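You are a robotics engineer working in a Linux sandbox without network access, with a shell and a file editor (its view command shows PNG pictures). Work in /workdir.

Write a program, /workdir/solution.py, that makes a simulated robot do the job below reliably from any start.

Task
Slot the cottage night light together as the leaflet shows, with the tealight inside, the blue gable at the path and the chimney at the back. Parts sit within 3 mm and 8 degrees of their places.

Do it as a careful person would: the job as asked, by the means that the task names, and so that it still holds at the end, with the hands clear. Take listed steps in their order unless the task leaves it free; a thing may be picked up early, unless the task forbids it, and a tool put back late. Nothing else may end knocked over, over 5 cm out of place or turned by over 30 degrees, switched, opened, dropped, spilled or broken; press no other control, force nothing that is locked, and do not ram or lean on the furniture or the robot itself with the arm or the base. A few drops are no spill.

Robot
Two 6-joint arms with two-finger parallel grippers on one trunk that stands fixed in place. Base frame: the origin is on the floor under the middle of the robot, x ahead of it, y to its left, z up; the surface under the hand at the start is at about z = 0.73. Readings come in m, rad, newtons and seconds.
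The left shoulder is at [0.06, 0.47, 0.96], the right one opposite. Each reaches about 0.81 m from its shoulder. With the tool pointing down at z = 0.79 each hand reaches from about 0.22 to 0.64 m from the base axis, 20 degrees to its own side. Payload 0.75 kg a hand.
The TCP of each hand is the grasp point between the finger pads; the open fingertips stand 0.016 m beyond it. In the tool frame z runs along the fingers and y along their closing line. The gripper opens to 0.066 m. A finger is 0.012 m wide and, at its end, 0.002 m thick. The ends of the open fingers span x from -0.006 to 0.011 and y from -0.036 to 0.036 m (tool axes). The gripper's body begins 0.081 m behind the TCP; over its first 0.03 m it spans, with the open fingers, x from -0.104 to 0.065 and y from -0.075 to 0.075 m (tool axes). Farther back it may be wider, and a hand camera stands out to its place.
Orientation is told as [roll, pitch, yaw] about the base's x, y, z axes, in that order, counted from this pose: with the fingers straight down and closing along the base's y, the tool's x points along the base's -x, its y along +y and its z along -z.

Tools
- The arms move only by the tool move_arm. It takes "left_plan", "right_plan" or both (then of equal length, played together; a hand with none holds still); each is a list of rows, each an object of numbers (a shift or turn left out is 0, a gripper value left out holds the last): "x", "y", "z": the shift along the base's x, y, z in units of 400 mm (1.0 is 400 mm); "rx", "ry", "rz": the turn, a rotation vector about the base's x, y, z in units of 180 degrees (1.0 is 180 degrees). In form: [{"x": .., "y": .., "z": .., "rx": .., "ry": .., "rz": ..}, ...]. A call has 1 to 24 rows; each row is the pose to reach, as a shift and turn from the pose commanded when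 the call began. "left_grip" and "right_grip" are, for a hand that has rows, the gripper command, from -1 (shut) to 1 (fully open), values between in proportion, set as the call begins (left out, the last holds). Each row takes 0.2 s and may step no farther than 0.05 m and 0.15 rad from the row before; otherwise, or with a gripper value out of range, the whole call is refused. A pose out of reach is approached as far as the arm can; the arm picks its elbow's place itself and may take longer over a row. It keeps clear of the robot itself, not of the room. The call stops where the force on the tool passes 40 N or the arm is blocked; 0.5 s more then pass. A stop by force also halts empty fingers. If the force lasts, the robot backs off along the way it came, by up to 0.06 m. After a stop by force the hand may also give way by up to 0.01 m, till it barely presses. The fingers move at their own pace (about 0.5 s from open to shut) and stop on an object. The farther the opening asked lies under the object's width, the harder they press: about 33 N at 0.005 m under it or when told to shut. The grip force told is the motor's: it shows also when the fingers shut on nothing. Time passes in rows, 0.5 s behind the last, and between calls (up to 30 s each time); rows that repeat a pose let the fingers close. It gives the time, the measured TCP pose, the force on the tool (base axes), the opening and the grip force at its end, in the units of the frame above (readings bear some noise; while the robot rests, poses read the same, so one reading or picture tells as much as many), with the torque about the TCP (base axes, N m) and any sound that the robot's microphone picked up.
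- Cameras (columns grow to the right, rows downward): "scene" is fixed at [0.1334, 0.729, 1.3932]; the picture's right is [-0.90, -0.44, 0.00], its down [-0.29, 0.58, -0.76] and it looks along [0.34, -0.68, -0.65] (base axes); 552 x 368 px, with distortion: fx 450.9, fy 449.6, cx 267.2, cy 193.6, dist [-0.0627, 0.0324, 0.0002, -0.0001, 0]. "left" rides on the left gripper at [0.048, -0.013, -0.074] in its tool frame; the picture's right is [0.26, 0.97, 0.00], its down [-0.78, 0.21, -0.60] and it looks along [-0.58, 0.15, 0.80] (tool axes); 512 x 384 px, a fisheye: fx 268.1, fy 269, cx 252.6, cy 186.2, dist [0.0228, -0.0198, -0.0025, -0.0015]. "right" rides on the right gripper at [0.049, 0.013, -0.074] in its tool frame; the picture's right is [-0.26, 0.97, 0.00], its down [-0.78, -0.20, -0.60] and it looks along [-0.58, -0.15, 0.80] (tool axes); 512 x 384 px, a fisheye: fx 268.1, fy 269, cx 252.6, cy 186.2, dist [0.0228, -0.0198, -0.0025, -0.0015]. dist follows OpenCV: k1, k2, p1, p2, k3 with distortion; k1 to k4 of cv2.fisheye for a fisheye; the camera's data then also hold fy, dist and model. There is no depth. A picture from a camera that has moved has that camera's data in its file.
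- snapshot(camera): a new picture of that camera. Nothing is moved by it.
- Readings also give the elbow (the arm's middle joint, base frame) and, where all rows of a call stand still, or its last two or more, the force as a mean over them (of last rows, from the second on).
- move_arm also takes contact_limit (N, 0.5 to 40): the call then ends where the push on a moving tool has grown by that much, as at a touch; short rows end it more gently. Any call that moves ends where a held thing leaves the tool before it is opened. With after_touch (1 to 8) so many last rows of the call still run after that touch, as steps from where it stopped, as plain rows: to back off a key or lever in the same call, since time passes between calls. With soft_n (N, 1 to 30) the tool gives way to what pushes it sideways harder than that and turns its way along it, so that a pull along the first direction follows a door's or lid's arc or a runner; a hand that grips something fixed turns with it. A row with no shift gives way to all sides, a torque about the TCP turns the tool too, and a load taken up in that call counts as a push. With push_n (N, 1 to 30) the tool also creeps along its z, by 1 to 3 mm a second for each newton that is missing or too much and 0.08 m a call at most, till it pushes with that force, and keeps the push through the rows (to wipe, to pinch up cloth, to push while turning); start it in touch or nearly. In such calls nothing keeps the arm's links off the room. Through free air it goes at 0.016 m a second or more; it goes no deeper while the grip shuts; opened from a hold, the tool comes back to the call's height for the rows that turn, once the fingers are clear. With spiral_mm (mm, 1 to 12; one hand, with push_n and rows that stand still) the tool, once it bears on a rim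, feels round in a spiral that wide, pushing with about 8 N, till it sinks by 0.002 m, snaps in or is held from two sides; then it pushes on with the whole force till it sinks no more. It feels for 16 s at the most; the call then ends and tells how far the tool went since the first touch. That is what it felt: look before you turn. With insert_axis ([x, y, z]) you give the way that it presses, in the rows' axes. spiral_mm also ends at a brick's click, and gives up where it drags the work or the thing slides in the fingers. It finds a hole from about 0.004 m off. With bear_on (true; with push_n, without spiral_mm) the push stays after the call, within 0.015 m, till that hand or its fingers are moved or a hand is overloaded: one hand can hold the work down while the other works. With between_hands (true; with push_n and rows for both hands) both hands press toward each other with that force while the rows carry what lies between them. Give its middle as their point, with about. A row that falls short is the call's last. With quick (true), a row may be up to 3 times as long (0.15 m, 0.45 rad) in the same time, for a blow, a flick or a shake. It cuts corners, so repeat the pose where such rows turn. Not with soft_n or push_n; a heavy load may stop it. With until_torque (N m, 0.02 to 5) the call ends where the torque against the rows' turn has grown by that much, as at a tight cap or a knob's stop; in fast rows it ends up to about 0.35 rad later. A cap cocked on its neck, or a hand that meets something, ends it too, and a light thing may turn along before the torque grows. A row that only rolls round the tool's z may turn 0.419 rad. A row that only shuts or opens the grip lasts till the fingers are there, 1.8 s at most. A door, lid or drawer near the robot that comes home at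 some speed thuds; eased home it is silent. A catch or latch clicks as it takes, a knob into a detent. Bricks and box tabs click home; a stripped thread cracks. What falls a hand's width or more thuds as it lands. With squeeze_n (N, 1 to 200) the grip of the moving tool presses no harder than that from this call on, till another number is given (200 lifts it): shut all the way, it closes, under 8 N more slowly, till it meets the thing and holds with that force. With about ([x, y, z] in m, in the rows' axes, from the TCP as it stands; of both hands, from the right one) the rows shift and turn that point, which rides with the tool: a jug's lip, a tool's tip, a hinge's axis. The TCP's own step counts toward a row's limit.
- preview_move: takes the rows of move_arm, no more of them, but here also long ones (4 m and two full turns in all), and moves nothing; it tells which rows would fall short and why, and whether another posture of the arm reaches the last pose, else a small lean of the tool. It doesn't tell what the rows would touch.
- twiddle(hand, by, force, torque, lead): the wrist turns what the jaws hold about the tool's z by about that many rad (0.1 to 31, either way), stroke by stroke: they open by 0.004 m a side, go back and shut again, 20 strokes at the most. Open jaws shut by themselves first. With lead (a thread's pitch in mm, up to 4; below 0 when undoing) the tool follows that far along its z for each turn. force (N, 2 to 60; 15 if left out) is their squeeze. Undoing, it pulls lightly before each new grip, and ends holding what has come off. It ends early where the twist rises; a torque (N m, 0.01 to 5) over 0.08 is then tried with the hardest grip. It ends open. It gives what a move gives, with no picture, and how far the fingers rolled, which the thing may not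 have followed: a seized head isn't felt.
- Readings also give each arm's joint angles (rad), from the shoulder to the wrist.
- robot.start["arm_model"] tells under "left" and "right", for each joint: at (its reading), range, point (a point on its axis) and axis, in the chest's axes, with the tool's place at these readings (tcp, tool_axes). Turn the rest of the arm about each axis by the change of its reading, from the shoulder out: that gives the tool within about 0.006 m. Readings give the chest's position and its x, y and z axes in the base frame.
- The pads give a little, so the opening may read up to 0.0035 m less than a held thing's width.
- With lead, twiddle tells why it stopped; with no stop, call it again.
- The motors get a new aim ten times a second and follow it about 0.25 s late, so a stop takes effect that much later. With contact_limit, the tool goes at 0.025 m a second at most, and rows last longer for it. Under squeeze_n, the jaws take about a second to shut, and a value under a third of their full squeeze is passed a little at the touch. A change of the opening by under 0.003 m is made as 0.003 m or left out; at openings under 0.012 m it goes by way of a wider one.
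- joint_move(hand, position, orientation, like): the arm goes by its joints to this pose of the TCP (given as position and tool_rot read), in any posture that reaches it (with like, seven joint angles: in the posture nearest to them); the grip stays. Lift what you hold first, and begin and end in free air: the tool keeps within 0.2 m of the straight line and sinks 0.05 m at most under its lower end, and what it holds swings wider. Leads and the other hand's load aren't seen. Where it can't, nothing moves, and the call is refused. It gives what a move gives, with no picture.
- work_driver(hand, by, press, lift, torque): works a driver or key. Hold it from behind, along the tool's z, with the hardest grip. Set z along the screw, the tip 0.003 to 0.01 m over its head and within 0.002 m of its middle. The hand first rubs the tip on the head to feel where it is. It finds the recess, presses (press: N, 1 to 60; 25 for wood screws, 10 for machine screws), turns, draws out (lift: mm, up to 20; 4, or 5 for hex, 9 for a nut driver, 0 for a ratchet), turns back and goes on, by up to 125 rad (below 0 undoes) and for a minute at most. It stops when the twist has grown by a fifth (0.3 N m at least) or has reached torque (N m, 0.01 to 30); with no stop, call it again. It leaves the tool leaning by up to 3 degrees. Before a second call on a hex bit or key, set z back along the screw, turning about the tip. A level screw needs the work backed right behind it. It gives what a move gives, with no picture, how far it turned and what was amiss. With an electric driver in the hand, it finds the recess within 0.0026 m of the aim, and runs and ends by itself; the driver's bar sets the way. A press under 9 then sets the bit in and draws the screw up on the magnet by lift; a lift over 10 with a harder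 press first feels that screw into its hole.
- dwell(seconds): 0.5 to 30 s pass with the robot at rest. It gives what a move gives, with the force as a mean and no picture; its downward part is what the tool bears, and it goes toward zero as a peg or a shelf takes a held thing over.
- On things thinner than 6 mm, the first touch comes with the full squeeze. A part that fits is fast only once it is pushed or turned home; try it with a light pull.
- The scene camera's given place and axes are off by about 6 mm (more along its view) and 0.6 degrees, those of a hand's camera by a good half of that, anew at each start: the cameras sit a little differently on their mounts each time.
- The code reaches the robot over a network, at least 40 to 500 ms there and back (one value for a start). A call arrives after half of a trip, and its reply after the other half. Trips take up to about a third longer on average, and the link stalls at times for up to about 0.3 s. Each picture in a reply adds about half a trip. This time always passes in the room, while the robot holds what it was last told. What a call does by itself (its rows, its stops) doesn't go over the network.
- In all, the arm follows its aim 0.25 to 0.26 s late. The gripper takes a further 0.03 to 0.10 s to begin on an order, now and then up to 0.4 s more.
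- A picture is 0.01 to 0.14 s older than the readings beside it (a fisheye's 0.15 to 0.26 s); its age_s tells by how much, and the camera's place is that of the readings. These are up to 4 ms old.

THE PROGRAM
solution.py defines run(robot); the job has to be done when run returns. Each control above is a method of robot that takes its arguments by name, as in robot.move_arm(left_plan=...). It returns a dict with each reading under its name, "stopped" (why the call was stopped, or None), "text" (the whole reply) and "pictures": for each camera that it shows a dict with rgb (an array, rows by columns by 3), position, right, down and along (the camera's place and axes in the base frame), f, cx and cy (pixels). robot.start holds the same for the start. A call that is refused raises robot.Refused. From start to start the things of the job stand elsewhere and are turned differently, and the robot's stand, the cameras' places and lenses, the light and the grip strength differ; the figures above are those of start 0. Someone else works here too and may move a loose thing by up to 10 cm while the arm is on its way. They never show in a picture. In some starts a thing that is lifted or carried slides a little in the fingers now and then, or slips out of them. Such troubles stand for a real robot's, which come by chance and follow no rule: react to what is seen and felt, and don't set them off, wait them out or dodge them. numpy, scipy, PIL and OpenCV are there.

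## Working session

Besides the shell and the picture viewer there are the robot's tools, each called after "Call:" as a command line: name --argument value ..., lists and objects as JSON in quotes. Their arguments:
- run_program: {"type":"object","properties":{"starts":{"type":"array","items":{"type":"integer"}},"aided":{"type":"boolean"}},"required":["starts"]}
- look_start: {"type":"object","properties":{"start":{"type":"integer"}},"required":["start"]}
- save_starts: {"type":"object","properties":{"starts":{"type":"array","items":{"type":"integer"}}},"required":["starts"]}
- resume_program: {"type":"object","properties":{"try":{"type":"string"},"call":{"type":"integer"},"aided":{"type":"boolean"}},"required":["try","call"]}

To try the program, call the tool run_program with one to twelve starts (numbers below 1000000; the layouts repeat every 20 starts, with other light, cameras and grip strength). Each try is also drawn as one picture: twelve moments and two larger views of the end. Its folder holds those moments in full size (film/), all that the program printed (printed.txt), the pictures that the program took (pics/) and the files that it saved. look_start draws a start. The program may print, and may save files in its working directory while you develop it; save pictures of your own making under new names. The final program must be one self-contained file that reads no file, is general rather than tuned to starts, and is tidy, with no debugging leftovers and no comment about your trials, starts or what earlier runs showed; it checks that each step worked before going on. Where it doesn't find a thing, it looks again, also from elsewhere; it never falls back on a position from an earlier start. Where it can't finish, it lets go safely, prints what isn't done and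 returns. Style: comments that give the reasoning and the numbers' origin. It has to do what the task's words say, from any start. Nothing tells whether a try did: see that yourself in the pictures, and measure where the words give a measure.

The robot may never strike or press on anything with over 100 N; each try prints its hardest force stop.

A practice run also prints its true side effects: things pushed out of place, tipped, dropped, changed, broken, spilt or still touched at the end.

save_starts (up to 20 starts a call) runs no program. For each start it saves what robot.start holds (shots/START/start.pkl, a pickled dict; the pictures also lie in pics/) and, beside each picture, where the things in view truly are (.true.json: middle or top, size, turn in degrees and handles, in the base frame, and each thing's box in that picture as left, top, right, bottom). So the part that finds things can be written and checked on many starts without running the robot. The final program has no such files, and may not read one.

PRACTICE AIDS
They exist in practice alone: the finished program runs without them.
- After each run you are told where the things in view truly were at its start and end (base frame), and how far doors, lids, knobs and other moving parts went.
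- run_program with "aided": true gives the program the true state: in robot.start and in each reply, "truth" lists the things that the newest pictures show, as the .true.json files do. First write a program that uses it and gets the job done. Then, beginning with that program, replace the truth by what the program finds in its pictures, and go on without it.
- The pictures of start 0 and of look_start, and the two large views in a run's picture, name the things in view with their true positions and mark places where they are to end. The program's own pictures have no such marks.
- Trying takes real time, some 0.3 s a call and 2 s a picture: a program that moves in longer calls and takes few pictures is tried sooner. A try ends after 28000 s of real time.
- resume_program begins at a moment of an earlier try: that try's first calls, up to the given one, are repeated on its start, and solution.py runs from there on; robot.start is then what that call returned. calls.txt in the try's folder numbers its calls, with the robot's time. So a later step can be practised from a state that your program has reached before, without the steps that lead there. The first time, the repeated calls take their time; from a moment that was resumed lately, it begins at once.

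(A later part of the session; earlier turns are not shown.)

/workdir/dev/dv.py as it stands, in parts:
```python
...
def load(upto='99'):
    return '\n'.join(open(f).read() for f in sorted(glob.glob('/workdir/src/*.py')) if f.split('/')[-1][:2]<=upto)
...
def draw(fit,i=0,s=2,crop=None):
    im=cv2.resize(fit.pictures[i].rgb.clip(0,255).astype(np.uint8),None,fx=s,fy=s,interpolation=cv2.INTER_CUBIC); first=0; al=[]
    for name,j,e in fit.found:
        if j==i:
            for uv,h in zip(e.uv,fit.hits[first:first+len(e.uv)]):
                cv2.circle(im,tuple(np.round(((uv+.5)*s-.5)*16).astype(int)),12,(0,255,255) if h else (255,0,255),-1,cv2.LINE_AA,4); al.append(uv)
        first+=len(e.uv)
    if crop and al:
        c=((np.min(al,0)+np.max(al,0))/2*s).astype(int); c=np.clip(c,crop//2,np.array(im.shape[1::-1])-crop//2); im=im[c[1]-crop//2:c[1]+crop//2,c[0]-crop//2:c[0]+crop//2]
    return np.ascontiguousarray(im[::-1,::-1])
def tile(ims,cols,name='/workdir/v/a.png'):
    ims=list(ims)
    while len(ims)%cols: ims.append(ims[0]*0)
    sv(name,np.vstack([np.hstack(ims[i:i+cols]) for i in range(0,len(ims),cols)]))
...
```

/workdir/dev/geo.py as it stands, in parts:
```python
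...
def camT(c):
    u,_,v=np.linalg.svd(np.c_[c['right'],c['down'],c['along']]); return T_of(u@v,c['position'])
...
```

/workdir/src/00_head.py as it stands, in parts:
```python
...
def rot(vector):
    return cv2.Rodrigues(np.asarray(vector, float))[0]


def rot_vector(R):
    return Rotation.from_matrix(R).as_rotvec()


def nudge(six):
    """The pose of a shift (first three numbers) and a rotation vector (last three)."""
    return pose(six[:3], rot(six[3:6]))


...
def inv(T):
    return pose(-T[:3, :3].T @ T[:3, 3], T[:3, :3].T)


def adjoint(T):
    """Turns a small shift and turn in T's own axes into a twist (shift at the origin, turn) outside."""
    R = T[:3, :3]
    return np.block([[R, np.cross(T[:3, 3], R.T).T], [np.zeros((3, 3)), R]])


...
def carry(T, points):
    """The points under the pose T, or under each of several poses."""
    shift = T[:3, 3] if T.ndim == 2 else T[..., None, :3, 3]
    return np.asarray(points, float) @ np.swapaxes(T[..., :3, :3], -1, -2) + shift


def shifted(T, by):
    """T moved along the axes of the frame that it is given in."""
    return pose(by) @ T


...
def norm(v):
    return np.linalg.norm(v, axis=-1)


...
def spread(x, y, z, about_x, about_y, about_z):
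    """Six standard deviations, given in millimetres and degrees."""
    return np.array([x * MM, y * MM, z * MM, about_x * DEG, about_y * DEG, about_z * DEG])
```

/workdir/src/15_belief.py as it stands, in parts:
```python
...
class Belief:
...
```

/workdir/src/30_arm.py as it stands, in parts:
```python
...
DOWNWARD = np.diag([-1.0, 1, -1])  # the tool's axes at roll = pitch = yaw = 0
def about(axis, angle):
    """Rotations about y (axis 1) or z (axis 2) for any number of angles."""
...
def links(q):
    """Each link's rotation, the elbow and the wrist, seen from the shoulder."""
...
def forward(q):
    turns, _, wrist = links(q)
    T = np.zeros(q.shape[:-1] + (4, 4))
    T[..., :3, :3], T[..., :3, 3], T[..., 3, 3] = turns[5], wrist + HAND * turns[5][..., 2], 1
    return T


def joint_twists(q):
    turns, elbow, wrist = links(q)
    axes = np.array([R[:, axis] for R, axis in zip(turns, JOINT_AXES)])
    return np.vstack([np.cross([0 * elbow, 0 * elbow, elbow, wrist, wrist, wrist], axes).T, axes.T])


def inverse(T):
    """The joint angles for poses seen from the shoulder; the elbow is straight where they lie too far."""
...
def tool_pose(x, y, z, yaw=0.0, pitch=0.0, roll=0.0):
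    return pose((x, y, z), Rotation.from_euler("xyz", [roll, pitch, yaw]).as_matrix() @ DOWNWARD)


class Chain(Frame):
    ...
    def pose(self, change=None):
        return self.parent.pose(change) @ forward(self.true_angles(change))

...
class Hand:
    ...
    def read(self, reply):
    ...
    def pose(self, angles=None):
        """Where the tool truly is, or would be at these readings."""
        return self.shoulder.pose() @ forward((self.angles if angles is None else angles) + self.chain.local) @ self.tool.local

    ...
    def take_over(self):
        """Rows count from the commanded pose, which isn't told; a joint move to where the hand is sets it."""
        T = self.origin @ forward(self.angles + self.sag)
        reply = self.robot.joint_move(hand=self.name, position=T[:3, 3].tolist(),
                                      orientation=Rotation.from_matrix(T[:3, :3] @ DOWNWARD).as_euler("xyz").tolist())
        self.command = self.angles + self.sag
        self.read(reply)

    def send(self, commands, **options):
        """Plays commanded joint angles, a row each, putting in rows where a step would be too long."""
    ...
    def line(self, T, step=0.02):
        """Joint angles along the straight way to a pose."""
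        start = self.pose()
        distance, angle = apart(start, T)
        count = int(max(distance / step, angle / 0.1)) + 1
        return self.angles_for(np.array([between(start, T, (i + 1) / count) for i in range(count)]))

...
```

```bash
cd /workdir && cat > dev/f4.py <<'E'
import sys; sys.path.insert(0,'dev')
from dv import *
np.set_printoptions(linewidth=220,suppress=True,precision=2)
def ang(r,name):
    roll,pitch,yaw=r[name+'_tool_rot']; return inverse(inv(pose((.06,.47 if name=='left' else -.47,.96)))@tool_pose(*r[name+'_position'],yaw,pitch,roll))
for run in ('008_start0','008_start1'):
  d=pickle.load(open(f'runs/{run}/rec.pkl','rb'))
  M=[m for m in d['moves'] if m[0]=='left']; m=M[-1]; c=m[4][-1]
  print(run,'last move',(m[4][-1]-m[3])*1e3)
  for i in [0,1,2,3,5,8,12,20,30,50,80,110]:
    r=d['calls'][m[1]-1+i][2]; print(r['time_s'],(c-ang(r,'left'))*1e3,r['left_position'],r['left_tool_rot'],r['left_joint angles'],r['left_contact_force'])
E
python dev/f4.py
```

```text
008_start0 last move [ 236.48   55.96 -189.25    6.    177.62 1238.17]
139.7 [  2.11  -6.61 -10.75   2.1   -2.23   1.64] [0.361, 0.3008, 0.994] [0.009, 0.016, 0.0] [0.511, -0.01, 0.0, 1.806, 0.0, 1.365, 0.511] [-7.1, 3.7, -2.8]
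140.5 [  0.32  -6.87 -10.1    2.03  -2.62  -2.13] [0.3614, 0.3013, 0.9941] [0.009, 0.016, -0.002] [0.51, -0.01, 0.0, 1.805, 0.0, 1.365, 0.508] [-6.1, 3.5, -3.4]
141.9 [ 0.54 -7.59 -8.55  2.04 -3.45 -1.91] [0.3616, 0.3011, 0.9943] [0.009, 0.016, -0.002] [0.51, -0.009, 0.0, 1.805, 0.0, 1.365, 0.508] [-5.3, 4.3, -2.5]
144.1 [ 0.52 -7.44 -8.03  1.08 -2.38  0.28] [0.362, 0.3011, 0.9945] [0.009, 0.014, 0.0] [0.51, -0.009, 0.0, 1.803, 0.0, 1.365, 0.508] [-5.7, 2.3, -1.6]
147.0 [-0.93 -8.3  -6.66  2.84 -1.92 -1.53] [0.3625, 0.301, 0.9946] [0.007, 0.014, 0.0] [0.51, -0.009, 0.0, 1.801, 0.0, 1.365, 0.508] [-4.5, 2.6, -1.5]
150.0 [-0.96 -8.94 -5.55  2.84 -2.39 -1.56] [0.3627, 0.3009, 0.9947] [0.007, 0.014, 0.0] [0.51, -0.009, 0.0, 1.801, 0.002, 1.365, 0.508] [-4.0, 1.5, -0.9]
154.4 [-1.12 -9.79 -3.85  2.83 -3.24 -1.72] [0.363, 0.3008, 0.9949] [0.007, 0.014, 0.0] [0.51, -0.007, 0.0, 1.799, 0.002, 1.365, 0.508] [-2.7, 1.7, -0.7]
162.7 [-1.76 -9.82 -4.14  4.61 -1.94 -2.72] [0.3631, 0.3006, 0.9948] [0.005, 0.014, 0.0] [0.508, -0.007, 0.0, 1.798, 0.002, 1.365, 0.508] [-2.2, 1.0, -0.2]
173.6 [ -1.79 -10.54  -3.28   4.61  -2.08  -2.75] [0.3633, 0.3005, 0.9948] [0.005, 0.014, 0.0] [0.508, -0.007, 0.0, 1.798, 0.002, 1.365, 0.508] [-1.8, -0.1, 0.0]
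199.3 [ -1.93 -11.03  -3.72   4.61  -1.15  -2.89] [0.3634, 0.3005, 0.9945] [0.005, 0.014, 0.0] [0.508, -0.005, 0.0, 1.798, 0.002, 1.365, 0.508] [-0.8, -0.5, 0.6]
236.8 [ -2.34 -11.8   -2.48   5.59  -3.37  -3.52] [0.3633, 0.3005, 0.9946] [0.005, 0.016, 0.0] [0.508, -0.005, 0.0, 1.798, 0.002, 1.365, 0.506] [0.2, 0.1, 0.1]
275.6 [ -2.34 -11.87  -2.73   5.59  -3.05  -3.52] [0.3633, 0.3005, 0.9945] [0.005, 0.016, 0.0] [0.508, -0.005, 0.0, 1.798, 0.003, 1.365, 0.506] [-0.3, 0.8, -0.5]
008_start1 last move [ 229.45   45.71 -185.15  -10.61  172.73 1235.15]
144.6 [  3.29  -2.24 -17.92  -0.91   7.05   3.24] [0.3589, 0.298, 0.9943] [0.005, 0.016, -0.002] [0.52, -0.014, 0.0, 1.808, 0.003, 1.363, 0.517] [-6.0, 3.1, -3.3]
145.4 [  3.15  -2.44 -17.34  -0.91   6.67   3.1 ] [0.359, 0.298, 0.9944] [0.005, 0.016, -0.002] [0.52, -0.014, 0.0, 1.808, 0.003, 1.363, 0.517] [-6.5, 2.9, -3.5]
146.8 [  3.82  -1.62 -17.61  -1.91   7.86   3.99] [0.3591, 0.2979, 0.9946] [0.005, 0.014, -0.002] [0.52, -0.012, 0.0, 1.806, 0.003, 1.363, 0.517] [-6.8, 3.6, -2.8]
149.1 [  2.65  -1.83 -16.67  -0.15   8.11   2.45] [0.3594, 0.2978, 0.9948] [0.003, 0.014, -0.002] [0.52, -0.012, 0.0, 1.806, 0.003, 1.363, 0.517] [-5.7, 2.6, -1.9]
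152.1 [  2.9   -1.77 -15.71  -0.15   7.1    2.7 ] [0.3594, 0.2977, 0.9951] [0.003, 0.014, -0.002] [0.52, -0.012, 0.0, 1.805, 0.003, 1.365, 0.517] [-4.7, 2.7, -2.6]
155.3 [  2.72  -2.69 -14.28  -0.15   6.58   2.53] [0.3597, 0.2976, 0.9952] [0.003, 0.014, -0.002] [0.52, -0.012, 0.0, 1.803, 0.003, 1.365, 0.517] [-3.4, 1.7, -1.1]
159.8 [  2.77  -3.69 -12.41  -0.12   5.72   4.58] [0.36, 0.2974, 0.9954] [0.003, 0.014, 0.0] [0.52, -0.01, 0.0, 1.803, 0.005, 1.365, 0.517] [-2.7, 1.6, -0.7]
168.2 [  2.49  -4.17 -11.49  -0.13   5.28   4.3 ] [0.3602, 0.2974, 0.9955] [0.003, 0.014, 0.0] [0.52, -0.01, 0.0, 1.801, 0.005, 1.367, 0.517] [-2.2, 1.6, -0.3]
178.9 [ 1.64 -5.91 -9.78  0.87  3.57  3.24] [0.3604, 0.2974, 0.9954] [0.003, 0.016, 0.0] [0.518, -0.009, 0.0, 1.801, 0.005, 1.367, 0.517] [-1.7, 0.6, -0.7]
204.3 [  1.5   -6.4  -10.22   0.87   4.5    3.09] [0.3605, 0.2974, 0.9951] [0.003, 0.016, 0.0] [0.518, -0.009, 0.0, 1.799, 0.005, 1.367, 0.517] [-0.8, 0.0, -0.2]
242.4 [  1.46  -7.33 -10.14   1.38   4.48   2.95] [0.3605, 0.2973, 0.9948] [0.003, 0.017, 0.0] [0.518, -0.007, 0.0, 1.799, 0.005, 1.367, 0.517] [-0.8, 0.1, 0.5]
283.1 [  1.07  -7.52 -10.25   1.37   4.78   2.56] [0.3606, 0.2974, 0.9947] [0.003, 0.017, 0.0] [0.518, -0.007, 0.0, 1.799, 0.005, 1.367, 0.517] [-0.7, 0.7, 0.5]
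```

```bash
cd /workdir && cat > dev/f5.py <<'E'
import sys; sys.path.insert(0,'dev')
from dv import *
np.set_printoptions(linewidth=220,suppress=True,precision=2)
for run in ('008_start0','008_start1'):
  d=pickle.load(open(f'runs/{run}/rec.pkl','rb'))
  for side in('left','right'):
    M=[m for m in d['moves'] if m[0]==side]
    E=[];Tq=[];G=[];Mv=[]
    for m in M:
        r=d['calls'][m[1]-1][2]; q=m[5]; J=adjoint(inv(pose(forward(q)[:3,3])))@joint_twists(q)
        Tq.append(J.T@np.r_[r[side+'_contact_force'],r[side+'_wrist_torque']]); E.append((m[4][-1]-q)*1e3); Mv.append(m[5]-m[2])
        t,el,wr=links(q); G.append([np.hypot(*el[:2])*np.sign(el[:2]@wr[:2]),np.hypot(*wr[:2]),np.hypot(*forward(q)[:2,3])])
    E,Tq,G,Mv=map(np.array,(E,Tq,G,Mv))
    print(run,side)
    for j in range(6):
        lever={1:G[:,1],2:G[:,1]-G[:,0]}.get(j,np.ones(len(E)))
        A=np.c_[Tq[:,j],lever]; k=np.linalg.lstsq(A,E[:,j],rcond=None)[0]
        mv=np.abs(Mv[:,j])>.005
        print('  J%d mrad/Nm %.2f sag %.1f res %.2f | torque when moved %.3f sd %.3f'%(j+1,*k,(E[:,j]-A@k).std(),np.median((Tq[:,j]*np.sign(Mv[:,j]))[mv]),(Tq[:,j]*np.sign(Mv[:,j]))[mv].std()))
E
python dev/f5.py
```

```text
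008_start0 left
  J1 mrad/Nm -4.07 sag -0.0 res 2.56 | torque when moved -0.078 sd 0.209
  J2 mrad/Nm -2.30 sag -36.1 res 13.73 | torque when moved -0.068 sd 1.288
  J3 mrad/Nm -2.36 sag -26.0 res 5.23 | torque when moved -2.846 sd 1.542
  J4 mrad/Nm -8.41 sag -0.6 res 3.34 | torque when moved -0.056 sd 0.113
  J5 mrad/Nm 0.99 sag -1.8 res 5.14 | torque when moved 0.723 sd 1.787
  J6 mrad/Nm -2.37 sag -0.1 res 4.23 | torque when moved 0.009 sd 0.033
008_start0 right
  J1 mrad/Nm -4.18 sag -0.5 res 2.45 | torque when moved -0.142 sd 0.225
  J2 mrad/Nm -5.73 sag -31.5 res 11.86 | torque when moved -0.387 sd 1.053
  J3 mrad/Nm -2.45 sag -36.9 res 4.69 | torque when moved -2.219 sd 1.451
  J4 mrad/Nm -9.09 sag 0.2 res 3.37 | torque when moved -0.027 sd 0.094
  J5 mrad/Nm 0.41 sag 0.9 res 3.88 | torque when moved 0.047 sd 1.532
  J6 mrad/Nm 1.36 sag -0.1 res 3.93 | torque when moved 0.008 sd 0.034
008_start1 left
  J1 mrad/Nm -6.45 sag -0.5 res 3.22 | torque when moved -0.121 sd 0.290
  J2 mrad/Nm -3.25 sag -38.0 res 13.67 | torque when moved -0.339 sd 1.242
  J3 mrad/Nm -2.46 sag -26.9 res 5.94 | torque when moved -2.442 sd 1.535
  J4 mrad/Nm -8.19 sag 0.7 res 3.22 | torque when moved -0.051 sd 0.102
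  J5 mrad/Nm 0.82 sag -0.9 res 5.21 | torque when moved 0.115 sd 1.818
  J6 mrad/Nm -50.97 sag -1.0 res 4.31 | torque when moved 0.002 sd 0.036
008_start1 right
  J1 mrad/Nm -7.95 sag 0.6 res 2.73 | torque when moved -0.207 sd 0.235
  J2 mrad/Nm -3.19 sag -35.1 res 13.18 | torque when moved -0.737 sd 1.367
  J3 mrad/Nm -2.54 sag -22.6 res 6.27 | torque when moved -1.943 sd 1.576
  J4 mrad/Nm -11.53 sag 0.2 res 3.13 | torque when moved -0.034 sd 0.100
  J5 mrad/Nm 1.13 sag -0.9 res 5.11 | torque when moved 0.189 sd 1.628
  J6 mrad/Nm -11.26 sag 1.1 res 3.78 | torque when moved 0.009 sd 0.032
```

```bash
cd /workdir && cat > dev/f5.py <<'E'
import sys; sys.path.insert(0,'dev')
from dv import *
np.set_printoptions(linewidth=220,suppress=True,precision=2)
for run in ('008_start0','008_start1'):
  d=pickle.load(open(f'runs/{run}/rec.pkl','rb'))
  for side in('left',):
    M=[m for m in d['moves'] if m[0]==side]
    groups=[];cur=[]
    for m in M:
        if np.abs(m[4][-1]-m[3]).max()>.06:
            if len(cur)>10: groups.append(cur)
            cur=[]
        else: cur.append(m)
    for g in groups:
        E=[];W=[]
        for m in g:
            r=d['calls'][m[1]-1][2]; q=m[5]; R=about(2,q[0]).T
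            W.append(np.r_[R@r[side+'_contact_force'],R@r[side+'_wrist_torque']]); E.append((m[4][-1]-q)*1e3)
        E,W=np.array(E),np.array(W); A=np.c_[W,np.ones(len(W))]
        t,el,wr=links(q); tcp=forward(q)[:3,3]
        print(run,'q',q,'el',R@el,'wr',R@wr,'tcp',R@tcp,'sd',W.std(0))
        for j in range(6):
            k=np.linalg.lstsq(A,E[:,j],rcond=None)[0]; print('   J%d'%(j+1),k,'res %.2f'%(E[:,j]-A@k).std())
  break
E
python dev/f5.py
```

```text
008_start0 q [-1.02  0.65  1.22 -0.    1.27 -1.02] el [ 0.23 -0.    0.2 ] wr [ 0.52 -0.    0.11] tcp [ 0.51 -0.   -0.09] sd [12.63  0.43  2.34  0.08  0.25  0.02]
   J1 [  0.01  -0.98  -0.11   8.6    0.67 -19.26  -0.66] res 2.55
   J2 [ -0.9   -1.23   3.51 -17.77  -4.43 -52.22 -14.6 ] res 2.15
   J3 [  0.68   1.77   1.29  20.18  -1.98  95.56 -10.9 ] res 3.05
   J4 [ -0.12   0.53  -0.05 -13.97   2.78  42.61   0.41] res 2.58
   J5 [  0.01  -4.13   0.49 -26.99 -19.23 -88.68   2.19] res 2.66
   J6 [  0.16   0.37   0.51  12.58  -4.68 -61.75  -0.58] res 3.58
008_start0 q [-1.05  0.83  1.11 -0.    1.21  0.45] el [0.26 0.   0.16] wr [0.54 0.   0.05] tcp [ 0.54 -0.   -0.15] sd [13.25  0.41  2.91  0.07  0.26  0.04]
   J1 [  0.04  -2.1    0.2   12.33  -3.09 -12.46  -0.01] res 1.56
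   J2 [ -0.5   -0.8    3.74  10.26  -6.79   9.82 -18.61] res 3.03
   J3 [  0.63  -1.17   0.96 -33.66  -3.6  -54.95  -6.32] res 3.34
   J4 [ -0.13   0.8   -0.3  -30.61   4.55  -0.82  -0.66] res 2.25
   J5 [  0.06   0.45   0.58  30.55 -16.69  49.38  -2.24] res 3.52
   J6 [ 0.08 -1.6   0.2  28.62 -3.13 50.71  0.5 ] res 2.37
008_start0 q [-0.37  0.52  1.49  0.    1.13  0.64] el [ 0.2  -0.    0.23] wr [0.47 0.   0.1 ] tcp [ 0.47  0.   -0.1 ] sd [10.34  0.52  2.48  0.08  0.26  0.04]
   J1 [ 0.15 -2.61  0.23 -3.64 -1.44 -6.69  0.8 ] res 2.54
   J2 [ -0.77  -2.42   3.18  -1.18 -10.12  -2.67 -13.29] res 1.46
   J3 [ 0.93  1.56  2.02 19.21 -8.12 49.47 -7.07] res 2.93
   J4 [ 0.07  0.27 -0.38 -2.47 -4.   32.28 -1.85] res 2.39
   J5 [ -0.1   -2.41  -0.32  -6.88 -12.94 -16.72  -1.65] res 3.20
   J6 [ 0.07 -1.22  0.07  9.72 -7.33 20.42  1.81] res 2.97
008_start0 q [-0.74  0.08  2.11  0.    0.97 -1.74] el [ 0.08 -0.    0.29] wr [ 0.33 -0.    0.12] tcp [ 0.33  0.   -0.08] sd [5.91 0.7  3.21 0.07 0.23 0.05]
   J1 [ 0.02 -1.83 -0.15 14.81 -0.86 -7.47 -1.36] res 1.98
   J2 [ -0.95   0.71   2.25 -11.21  -6.46 -32.5   -9.17] res 1.81
   J3 [ 0.97  0.6   1.48 15.27 -2.32 32.45 -2.75] res 2.61
   J4 [-0.1  -0.24  0.19 -3.75  3.01 49.    1.26] res 2.43
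   J5 [  0.12   0.64   0.08   3.1  -15.51  -8.6   -3.59] res 2.96
   J6 [ 0.01 -1.99  0.03 23.65 -5.39 48.27 -2.48] res 3.74
```

```bash
cd /workdir
cat > dev/jsim.py <<'E'
import sys; sys.path.insert(0,'dev')
from dv import *
class Sim:
    def __init__(s,seed):
        s.rng=r=np.random.default_rng(seed); s.start=pickle.load(open('shots/0/start.pkl','rb'))
        s.O=pose((.06,.47,.96)); s.w=np.array([2.7,14,7.3,2.4,3.4,2.3])*1e-3*np.exp(r.normal(size=6)*.15); s.b=r.normal(size=6)*1e-3*[.5,2,2,.5,1.5,.5]
        ro,pi,ya=s.start['left_tool_rot']; s.q=inverse(inv(s.O)@tool_pose(*s.start['left_position'],ya,pi,ro)); s.C=forward(s.q); s.c=s.q; s.t=0; s.n=0
    def sag(s):
        t,el,wr=links(s.q); rw=np.hypot(*wr[:2]); return s.b+[0,-.036*rw,-.027*(rw-np.hypot(*el[:2])),0,0,0]
    def run(s,T,dt):
        if T is not None: s.c=np.round(inverse(T)/.001534)*.001534
        m=s.c-s.sag(); w=s.w*(1+.08*s.rng.normal(size=6)); s.q=s.q.clip(m-w,m+w); s.q=m+(s.q-m)*np.exp(-dt/11); s.t+=dt
    def reply(s):
        T=s.O@forward(s.q); R=forward(np.round(s.q/.001534)*.001534)[:3,:3]; s.n+=1
        return {'stopped':None,'time_s':s.t,'left_position':T[:3,3].round(4),'left_tool_rot':Rotation.from_matrix(R@DOWNWARD).as_euler('xyz').round(3),'left_opening':.003,'left_contact_force':[0,0,0]}
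    def joint_move(s,hand,position,orientation):
        s.C=inv(s.O)@tool_pose(*position,*orientation[::-1]); s.run(s.C,.8); return s.reply()
    def move_arm(s,left_plan,**o):
        s.run(None,.2); nt,nr=s.rng.normal(size=3),s.rng.normal(size=3)
        for r in left_plan:
            d=np.array([r[k] for k in 'xyz'])*.4; v=np.array([r[k] for k in('rx','ry','rz')])*np.pi
            C=pose(s.C[:3,3]+d,rot(v)@s.C[:3,:3]); s.run(pose(C[:3,3]+nt*.00055*min(1,norm(d)/.006),rot(nr*.0025*min(1,norm(v)/.01))@C[:3,:3]),.2)
        s.C=C; s.run(None,.3); return s.reply()
def trial(seed,H):
    s=Sim(seed); h=H(s,Belief(),'left'); h.take_over(); r=s.rng
    T=tool_pose(r.uniform(.27,.38),r.uniform(-.03,.2),r.uniform(.78,.86),r.uniform(-2,1),r.normal()*.1,r.normal()*.1)
    tip=np.array([0,0,.05]); out=[]
    h.follow(h.line(shifted(T,(0,0,.07)),.04)); h.follow(h.line(shifted(T,(0,0,.014)))); s.run(None,3); h.read(s.reply())
    T=shifted(T,r.normal(size=3)*.002)@nudge(np.r_[0,0,0,r.normal(size=3)*.01]); n=s.n
    def err(T): A=s.O@forward(s.q); return np.r_[carry(A,tip)-carry(T,tip),rot_vector(A[:3,:3]@T[:3,:3].T)]*1e3
    h.settle(shifted(T,(0,0,.002)),tip); a=err(shifted(T,(0,0,.002))); n1=s.n-n
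    h.settle(shifted(T,(0,0,-.001)),tip); b=err(shifted(T,(0,0,-.001)))
    return np.r_[a,b,n1,s.n-n-n1]
def test(H,N=100):
    R=np.array([trial(i,H) for i in range(N)]); print('rms',np.sqrt((R[:,:12]**2).mean(0)).round(2),'calls',R[:,12:].mean(0),'max lat',np.sort(np.hypot(R[:,6],R[:,7]))[-3:].round(2))
E
cat > dev/j1.py <<'E'
from jsim import *
class H(Hand):
    PLAY=np.array([2.7,14,7.3,2.4,3.4,2.3])*1e-3
    G=.8; TAKE=.8; LEARN=.3; DEAD=.5e-3; TOL=.35; STEP=.003; REV=5e-3
    bias=np.zeros(6)
    def centre(s,q):
        _,el,wr=links(q); rw=np.hypot(*wr[:2]); return q+s.bias+[0,-.036*rw,-.027*(rw-np.hypot(*el[:2])),0,0,0]
    def follow(s,path,rest=1,**o):
        last=s.angles; lead=(s.command-s.centre(last)).clip(-s.PLAY,s.PLAY); cs=[]
        for q in path:
            mv=np.abs(q-last)>1e-3; lead=np.where(mv,np.sign(q-last)*s.PLAY,lead); last=np.where(mv,q,last); cs.append(s.centre(q)+lead)
        before=s.angles; r=s.send(cs+cs[-1:]*rest,**o); s.learn(before); return r
    def learn(s,before):
        lead=s.command-s.centre(s.angles); moved=s.angles-before
        # a joint that moved is at the end of its play; one that didn't is within it
        exp=np.where(np.abs(moved)>2e-3,np.sign(moved)*s.PLAY,lead.clip(-s.PLAY,s.PLAY))
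        s.bias=s.bias+s.LEARN*(lead-exp).clip(-.006,.006)
    def settle(s,T,tip):
        for i in range(14):
            A=s.pose(); p=carry(A,tip); miss=np.r_[carry(T,tip)-p,rot_vector(T[:3,:3]@A[:3,:3].T)]
            sc=spread(s.TOL,s.TOL,.8,.4,.4,.25)
            if (np.abs(miss)<sc).all(): return
            miss[2]=np.clip(miss[2],-s.STEP,s.STEP) if miss[2]>-.009 else miss[2]+.006
            J=adjoint(pose(-p)@s.shoulder.pose())@joint_twists(s.angles+s.chain.local)
            lead=(s.command-s.centre(s.angles)).clip(-s.PLAY,s.PLAY)
            free=np.ones(6,bool)
            for k in range(4):
                dq=np.zeros(6); dq[free]=np.linalg.lstsq(J[:,free]/sc[:,None],miss/sc,rcond=None)[0]
                slack=np.abs(np.sign(dq)*s.PLAY-lead)
                worth=np.where(free,np.abs(dq)/(s.DEAD+s.REV*slack/.028),9)
                if worth.min()>=1: break
                free[np.argmin(worth)]=False
            else: dq[~free]=0
            before=s.angles
            s.send([s.command+s.G*dq+s.TAKE*(np.sign(dq)*s.PLAY-lead)*(dq!=0)]); s.learn(before)
test(H)
for k,vs in dict(G=(.6,1),TAKE=(.6,1),LEARN=(0,.15,.5),DEAD=(.2e-3,1e-3),TOL=(.25,.5),STEP=(.002,.005),REV=(2e-3,10e-3)).items():
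    for v in vs: print(k,v,end=' '); test(type('X',(H,),{k:v}),60)
E
cd dev && cd .. && time python dev/j1.py
```

```text
rms [0.25 0.28 0.54 2.37 2.04 1.69 0.28 0.25 0.46 2.55 2.43 1.72] calls [7.51 5.58] max lat [1.04 1.08 1.39]
G 0.6 rms [0.23 0.32 0.53 2.42 1.58 1.45 0.24 0.2  0.5  1.86 1.64 1.26] calls [8.   4.85] max lat [0.41 0.47 1.48]
G 1 rms [0.39 0.43 0.84 3.4  2.77 2.14 0.33 0.34 0.64 2.94 2.36 1.94] calls [8.55  6.733] max lat [1.04 1.72 1.79]
TAKE 0.6 rms [0.26 0.41 0.72 2.74 2.53 1.39 0.24 0.29 0.57 2.38 1.66 1.63] calls [9.017 7.167] max lat [0.7  0.8  1.16]
TAKE 1 rms [0.43 0.59 0.98 3.19 2.8  2.08 0.25 0.27 0.56 2.77 2.37 1.79] calls [8.6   6.333] max lat [0.65 0.65 1.5 ]
LEARN 0 rms [0.35 0.34 0.7  2.56 2.07 1.51 0.31 0.37 0.62 2.49 1.83 1.81] calls [9.233 6.817] max lat [1.27 1.38 1.68]
LEARN 0.15 rms [0.29 0.29 0.68 2.55 1.98 1.44 0.18 0.23 0.54 2.25 1.93 1.29] calls [8.183 5.533] max lat [0.5  0.56 1.04]
LEARN 0.5 rms [0.28 0.43 0.65 3.21 2.33 1.98 0.27 0.28 0.71 2.18 2.18 1.58] calls [8.617 5.033] max lat [0.9  1.32 1.35]
DEAD 0.0002 rms [0.32 0.2  0.52 2.41 2.52 1.76 0.34 0.25 0.48 2.76 2.12 1.46] calls [7.867 5.85 ] max lat [0.68 1.19 1.99]
DEAD 0.001 rms [0.33 0.41 0.7  2.49 2.24 1.56 0.29 0.4  0.65 2.65 2.16 1.59] calls [7.867 7.083] max lat [1.23 1.29 2.28]
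TOL 0.25 rms [0.25 0.42 0.72 2.77 2.21 1.83 0.27 0.4  0.69 2.62 2.35 1.85] calls [9.417 8.117] max lat [0.96 1.05 2.44]
TOL 0.5 rms [0.3  0.29 0.57 1.79 1.88 1.43 0.28 0.39 0.53 2.24 2.11 1.73] calls [5.667 4.05 ] max lat [0.6  1.09 2.27]
STEP 0.002 rms [0.29 0.28 0.64 2.45 1.82 1.83 0.26 0.28 0.41 2.6  1.9  1.44] calls [8.75 6.6 ] max lat [0.8  0.86 1.32]
STEP 0.005 rms [0.26 0.26 0.57 2.61 2.39 1.62 0.22 0.27 0.49 2.45 2.08 1.44] calls [8.333 5.433] max lat [0.77 0.77 1.18]
REV 0.002 rms [0.21 0.26 0.44 1.5  1.67 1.84 0.24 0.38 0.53 2.22 1.49 1.62] calls [7.267 5.1  ] max lat [0.61 1.38 2.23]
REV 0.01 rms [0.36 0.41 1.06 3.96 3.24 1.8  0.29 0.29 0.82 2.87 2.2  1.56] calls [9.  6.3] max lat [0.8  0.83 1.69]
real	0m29.390s
user	0m29.395s
sys	0m0.164s
```

```bash
cd /workdir && cat > dev/l1.py <<'E'
import sys; sys.path.insert(0,'dev')
from dv import *
ims=[]
for n in range(20):
    s=pickle.load(open(f'shots/{n}/start.pkl','rb')); c=s['pictures']['scene']
    T=inv(camT(c)); X,Y=np.meshgrid(np.arange(.9,.0,-.003),np.arange(.55,-.65,-.004),indexing='ij')
    P=carry(T,np.stack([X,Y,X*0+.73],-1)).reshape(-1,3)
    uv=cv2.projectPoints(P,np.zeros(3),np.zeros(3),np.array([[c['f'],0,c['cx']],[0,c['fy'],c['cy']],[0,0,1]]),np.array(c['dist'],float))[0].reshape(X.shape+(2,)).astype(np.float32)
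    im=cv2.remap(c['rgb'],uv[...,0],uv[...,1],cv2.INTER_LINEAR)
    for x in (.2,.6,.7): im[int((.9-x)/.003),::3]=(255,0,255)
    for y in (-.2,0,.2): im[::3,int((.55-y)/.004)]=(255,0,255)
    cv2.putText(im,str(n),(3,14),0,.5,(255,255,0),1); ims.append(im)
tile(ims,5)
E
python dev/l1.py
```

```text
(no output)
```

View /workdir/v/a.png

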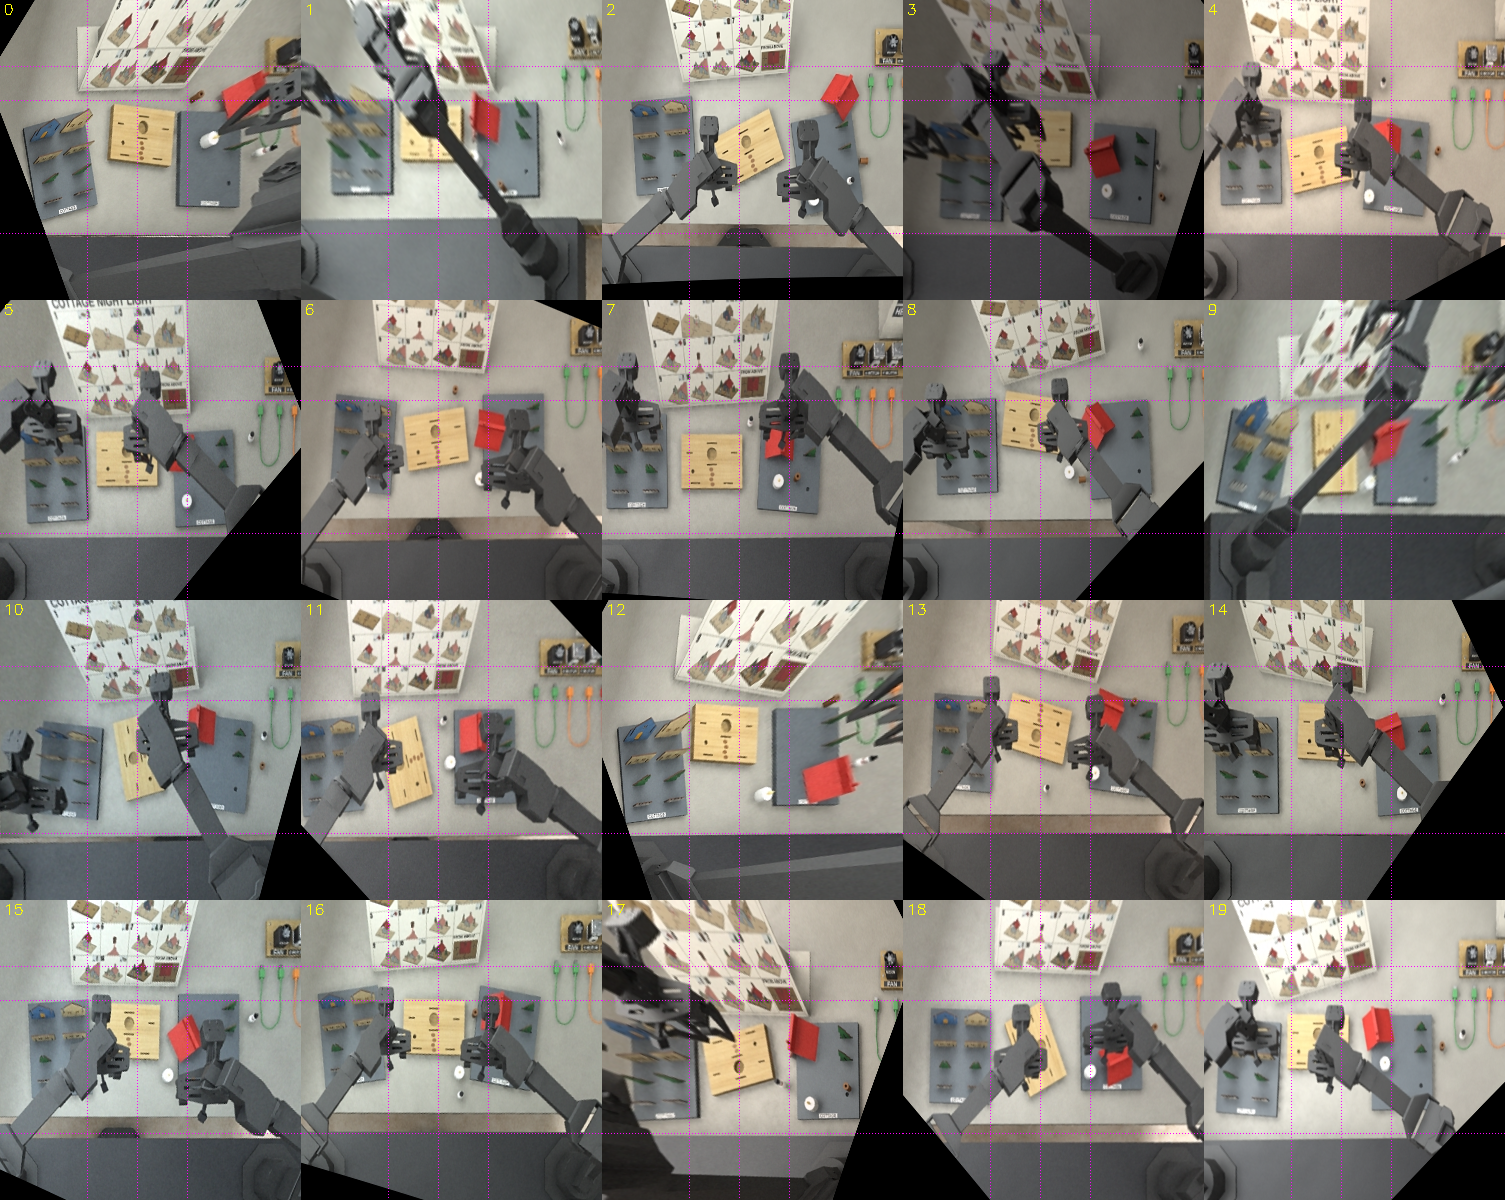

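```bash
cd /workdir && cat > dev/l1.py <<'E'
import sys; sys.path.insert(0,'dev')
from dv import *
ims=[]
for n in (0,2,3,6,13,18,1,12):
    s=pickle.load(open(f'shots/{n}/start.pkl','rb')); c=s['pictures']['scene']; print(n,c['position'])
    T=inv(camT(c)); X,Y=np.meshgrid(np.arange(.35,-.1,-.002),np.arange(.65,-.65,-.002),indexing='ij')
    P=carry(T,np.stack([X,Y,X*0+.833],-1)).reshape(-1,3)
    uv=cv2.projectPoints(P,np.zeros(3),np.zeros(3),np.array([[c['f'],0,c['cx']],[0,c['fy'],c['cy']],[0,0,1]]),np.array(c['dist'],float))[0].reshape(X.shape+(2,)).astype(np.float32)
    im=cv2.remap(c['rgb'],uv[...,0],uv[...,1],cv2.INTER_LINEAR); im=(255*(im/255)**.7).astype(np.uint8)
    for x in (.2,.15,.1): im[int((.35-x)/.002),::4]=(255,0,255)
    for y in (-.47,0,.47): im[::4,int((.65-y)/.002)]=(255,0,255)
    cv2.putText(im,str(n),(3,14),0,.5,(255,255,0),1); ims.append(im)
tile(ims,2)
E
python dev/l1.py
```

```text
0 [0.133 0.729 1.393]
2 [ 0.231 -0.013  1.822]
3 [-0.029 -0.869  1.837]
6 [0.243 0.067 1.833]
13 [0.076 0.179 2.151]
18 [0.07  0.327 2.119]
1 [-0.754 -1.337  2.262]
12 [0.101 0.816 1.377]
```

View /workdir/v/a.png

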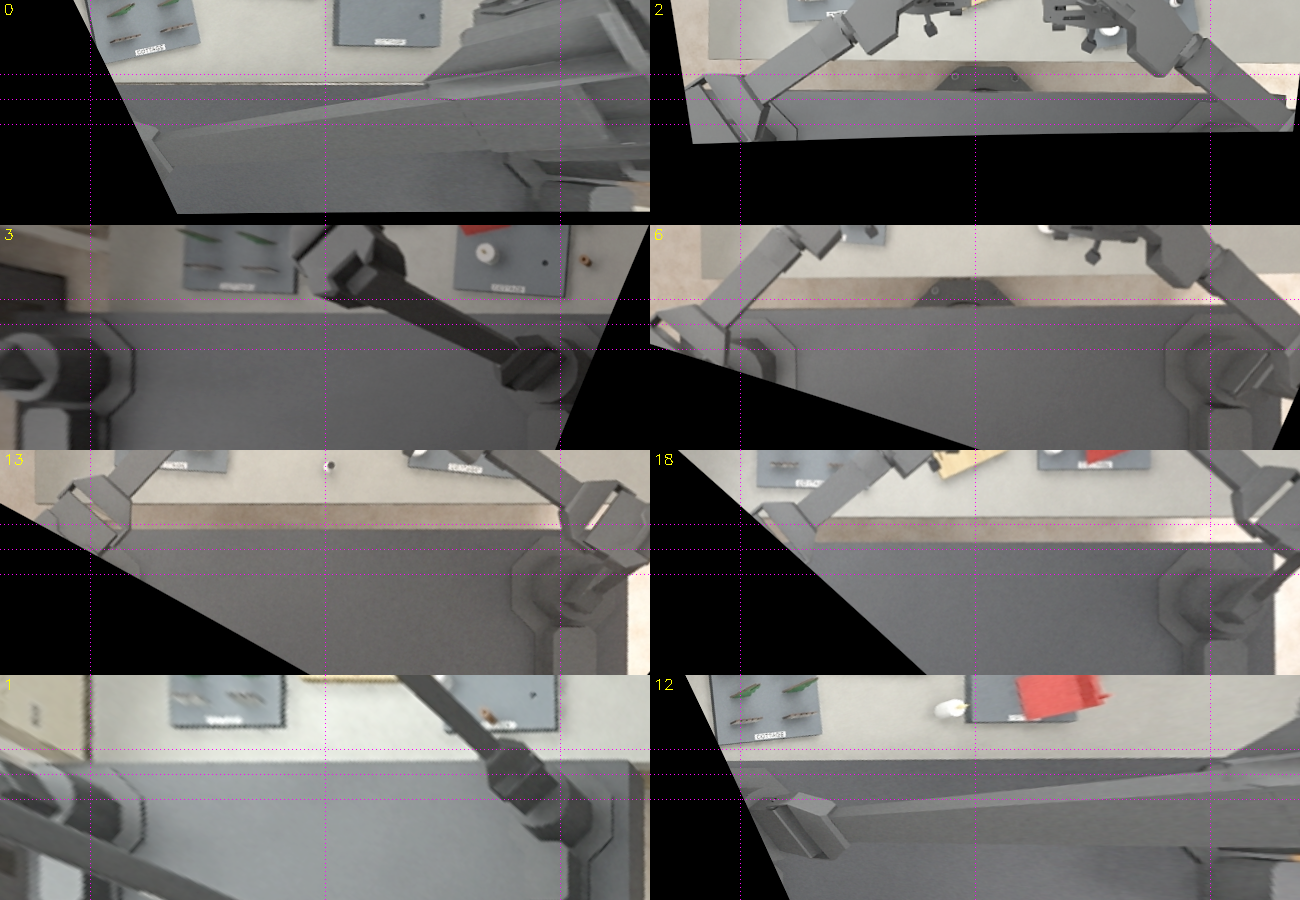

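```bash
cd /workdir
cat > dev/l1.py <<'E'
import sys; sys.path.insert(0,'dev')
from dv import *
ims=[]
for n in (0,4,13):
    s=pickle.load(open(f'shots/{n}/start.pkl','rb'))
    for h in('left','right'): ims.append(s['pictures'][h]['rgb'][::-1,::-1]); print(n,h,s[h+'_position'],s[h+'_tool_rot'])
tile([ims[i] for i in (0,2,4,1,3,5)],3)
print(np.array([pickle.load(open(f'shots/{n}/start.pkl','rb'))[h+'_position'] for n in range(20) for h in('left','right')]).reshape(20,6).round(2).T)
E
python dev/l1.py
```

```text
0 left [0.3402, 0.0939, 1.0359] [0.014, 0.009, -0.006]
0 right [0.4184, -0.2359, 0.9715] [-0.009, 0.01, 0.002]
4 left [0.3572, 0.2159, 1.0431] [0.012, 0.012, -0.002]
4 right [0.2767, -0.0821, 1.0694] [-0.014, 0.009, 0.004]
13 left [0.3711, 0.191, 1.0127] [0.01, 0.011, -0.003]
13 right [0.3344, -0.1109, 1.014] [-0.01, 0.011, 0.007]
[[ 0.34  0.33  0.34  0.33  0.36  0.39  0.37  0.39  0.36  0.4   0.27  0.33  0.32  0.37  0.36  0.32  0.36  0.34  0.32  0.37]
 [ 0.09  0.13  0.09  0.12  0.22  0.15  0.2   0.32  0.21  0.29  0.1   0.25  0.14  0.19  0.22  0.15  0.2   0.11  0.15  0.19]
 [ 1.04  1.01  0.99  0.99  1.04  0.97  0.97  0.98  1.01  1.06  1.07  1.02  1.05  1.01  1.    1.03  0.99  0.99  1.04  0.99]
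 [ 0.42  0.37  0.31  0.38  0.28  0.32  0.32  0.4   0.39  0.28  0.38  0.29  0.34  0.33  0.34  0.27  0.34  0.36  0.39  0.28]
 [-0.24 -0.18 -0.16 -0.16 -0.08 -0.14 -0.15 -0.11 -0.14 -0.06 -0.24 -0.04 -0.1  -0.11 -0.09 -0.11 -0.1  -0.22 -0.13 -0.06]
 [ 0.97  0.99  1.04  0.97  1.07  1.03  1.06  0.97  0.97  1.06  1.05  1.05  0.97  1.01  1.01  1.06  1.01  0.98  0.97  1.05]]
```

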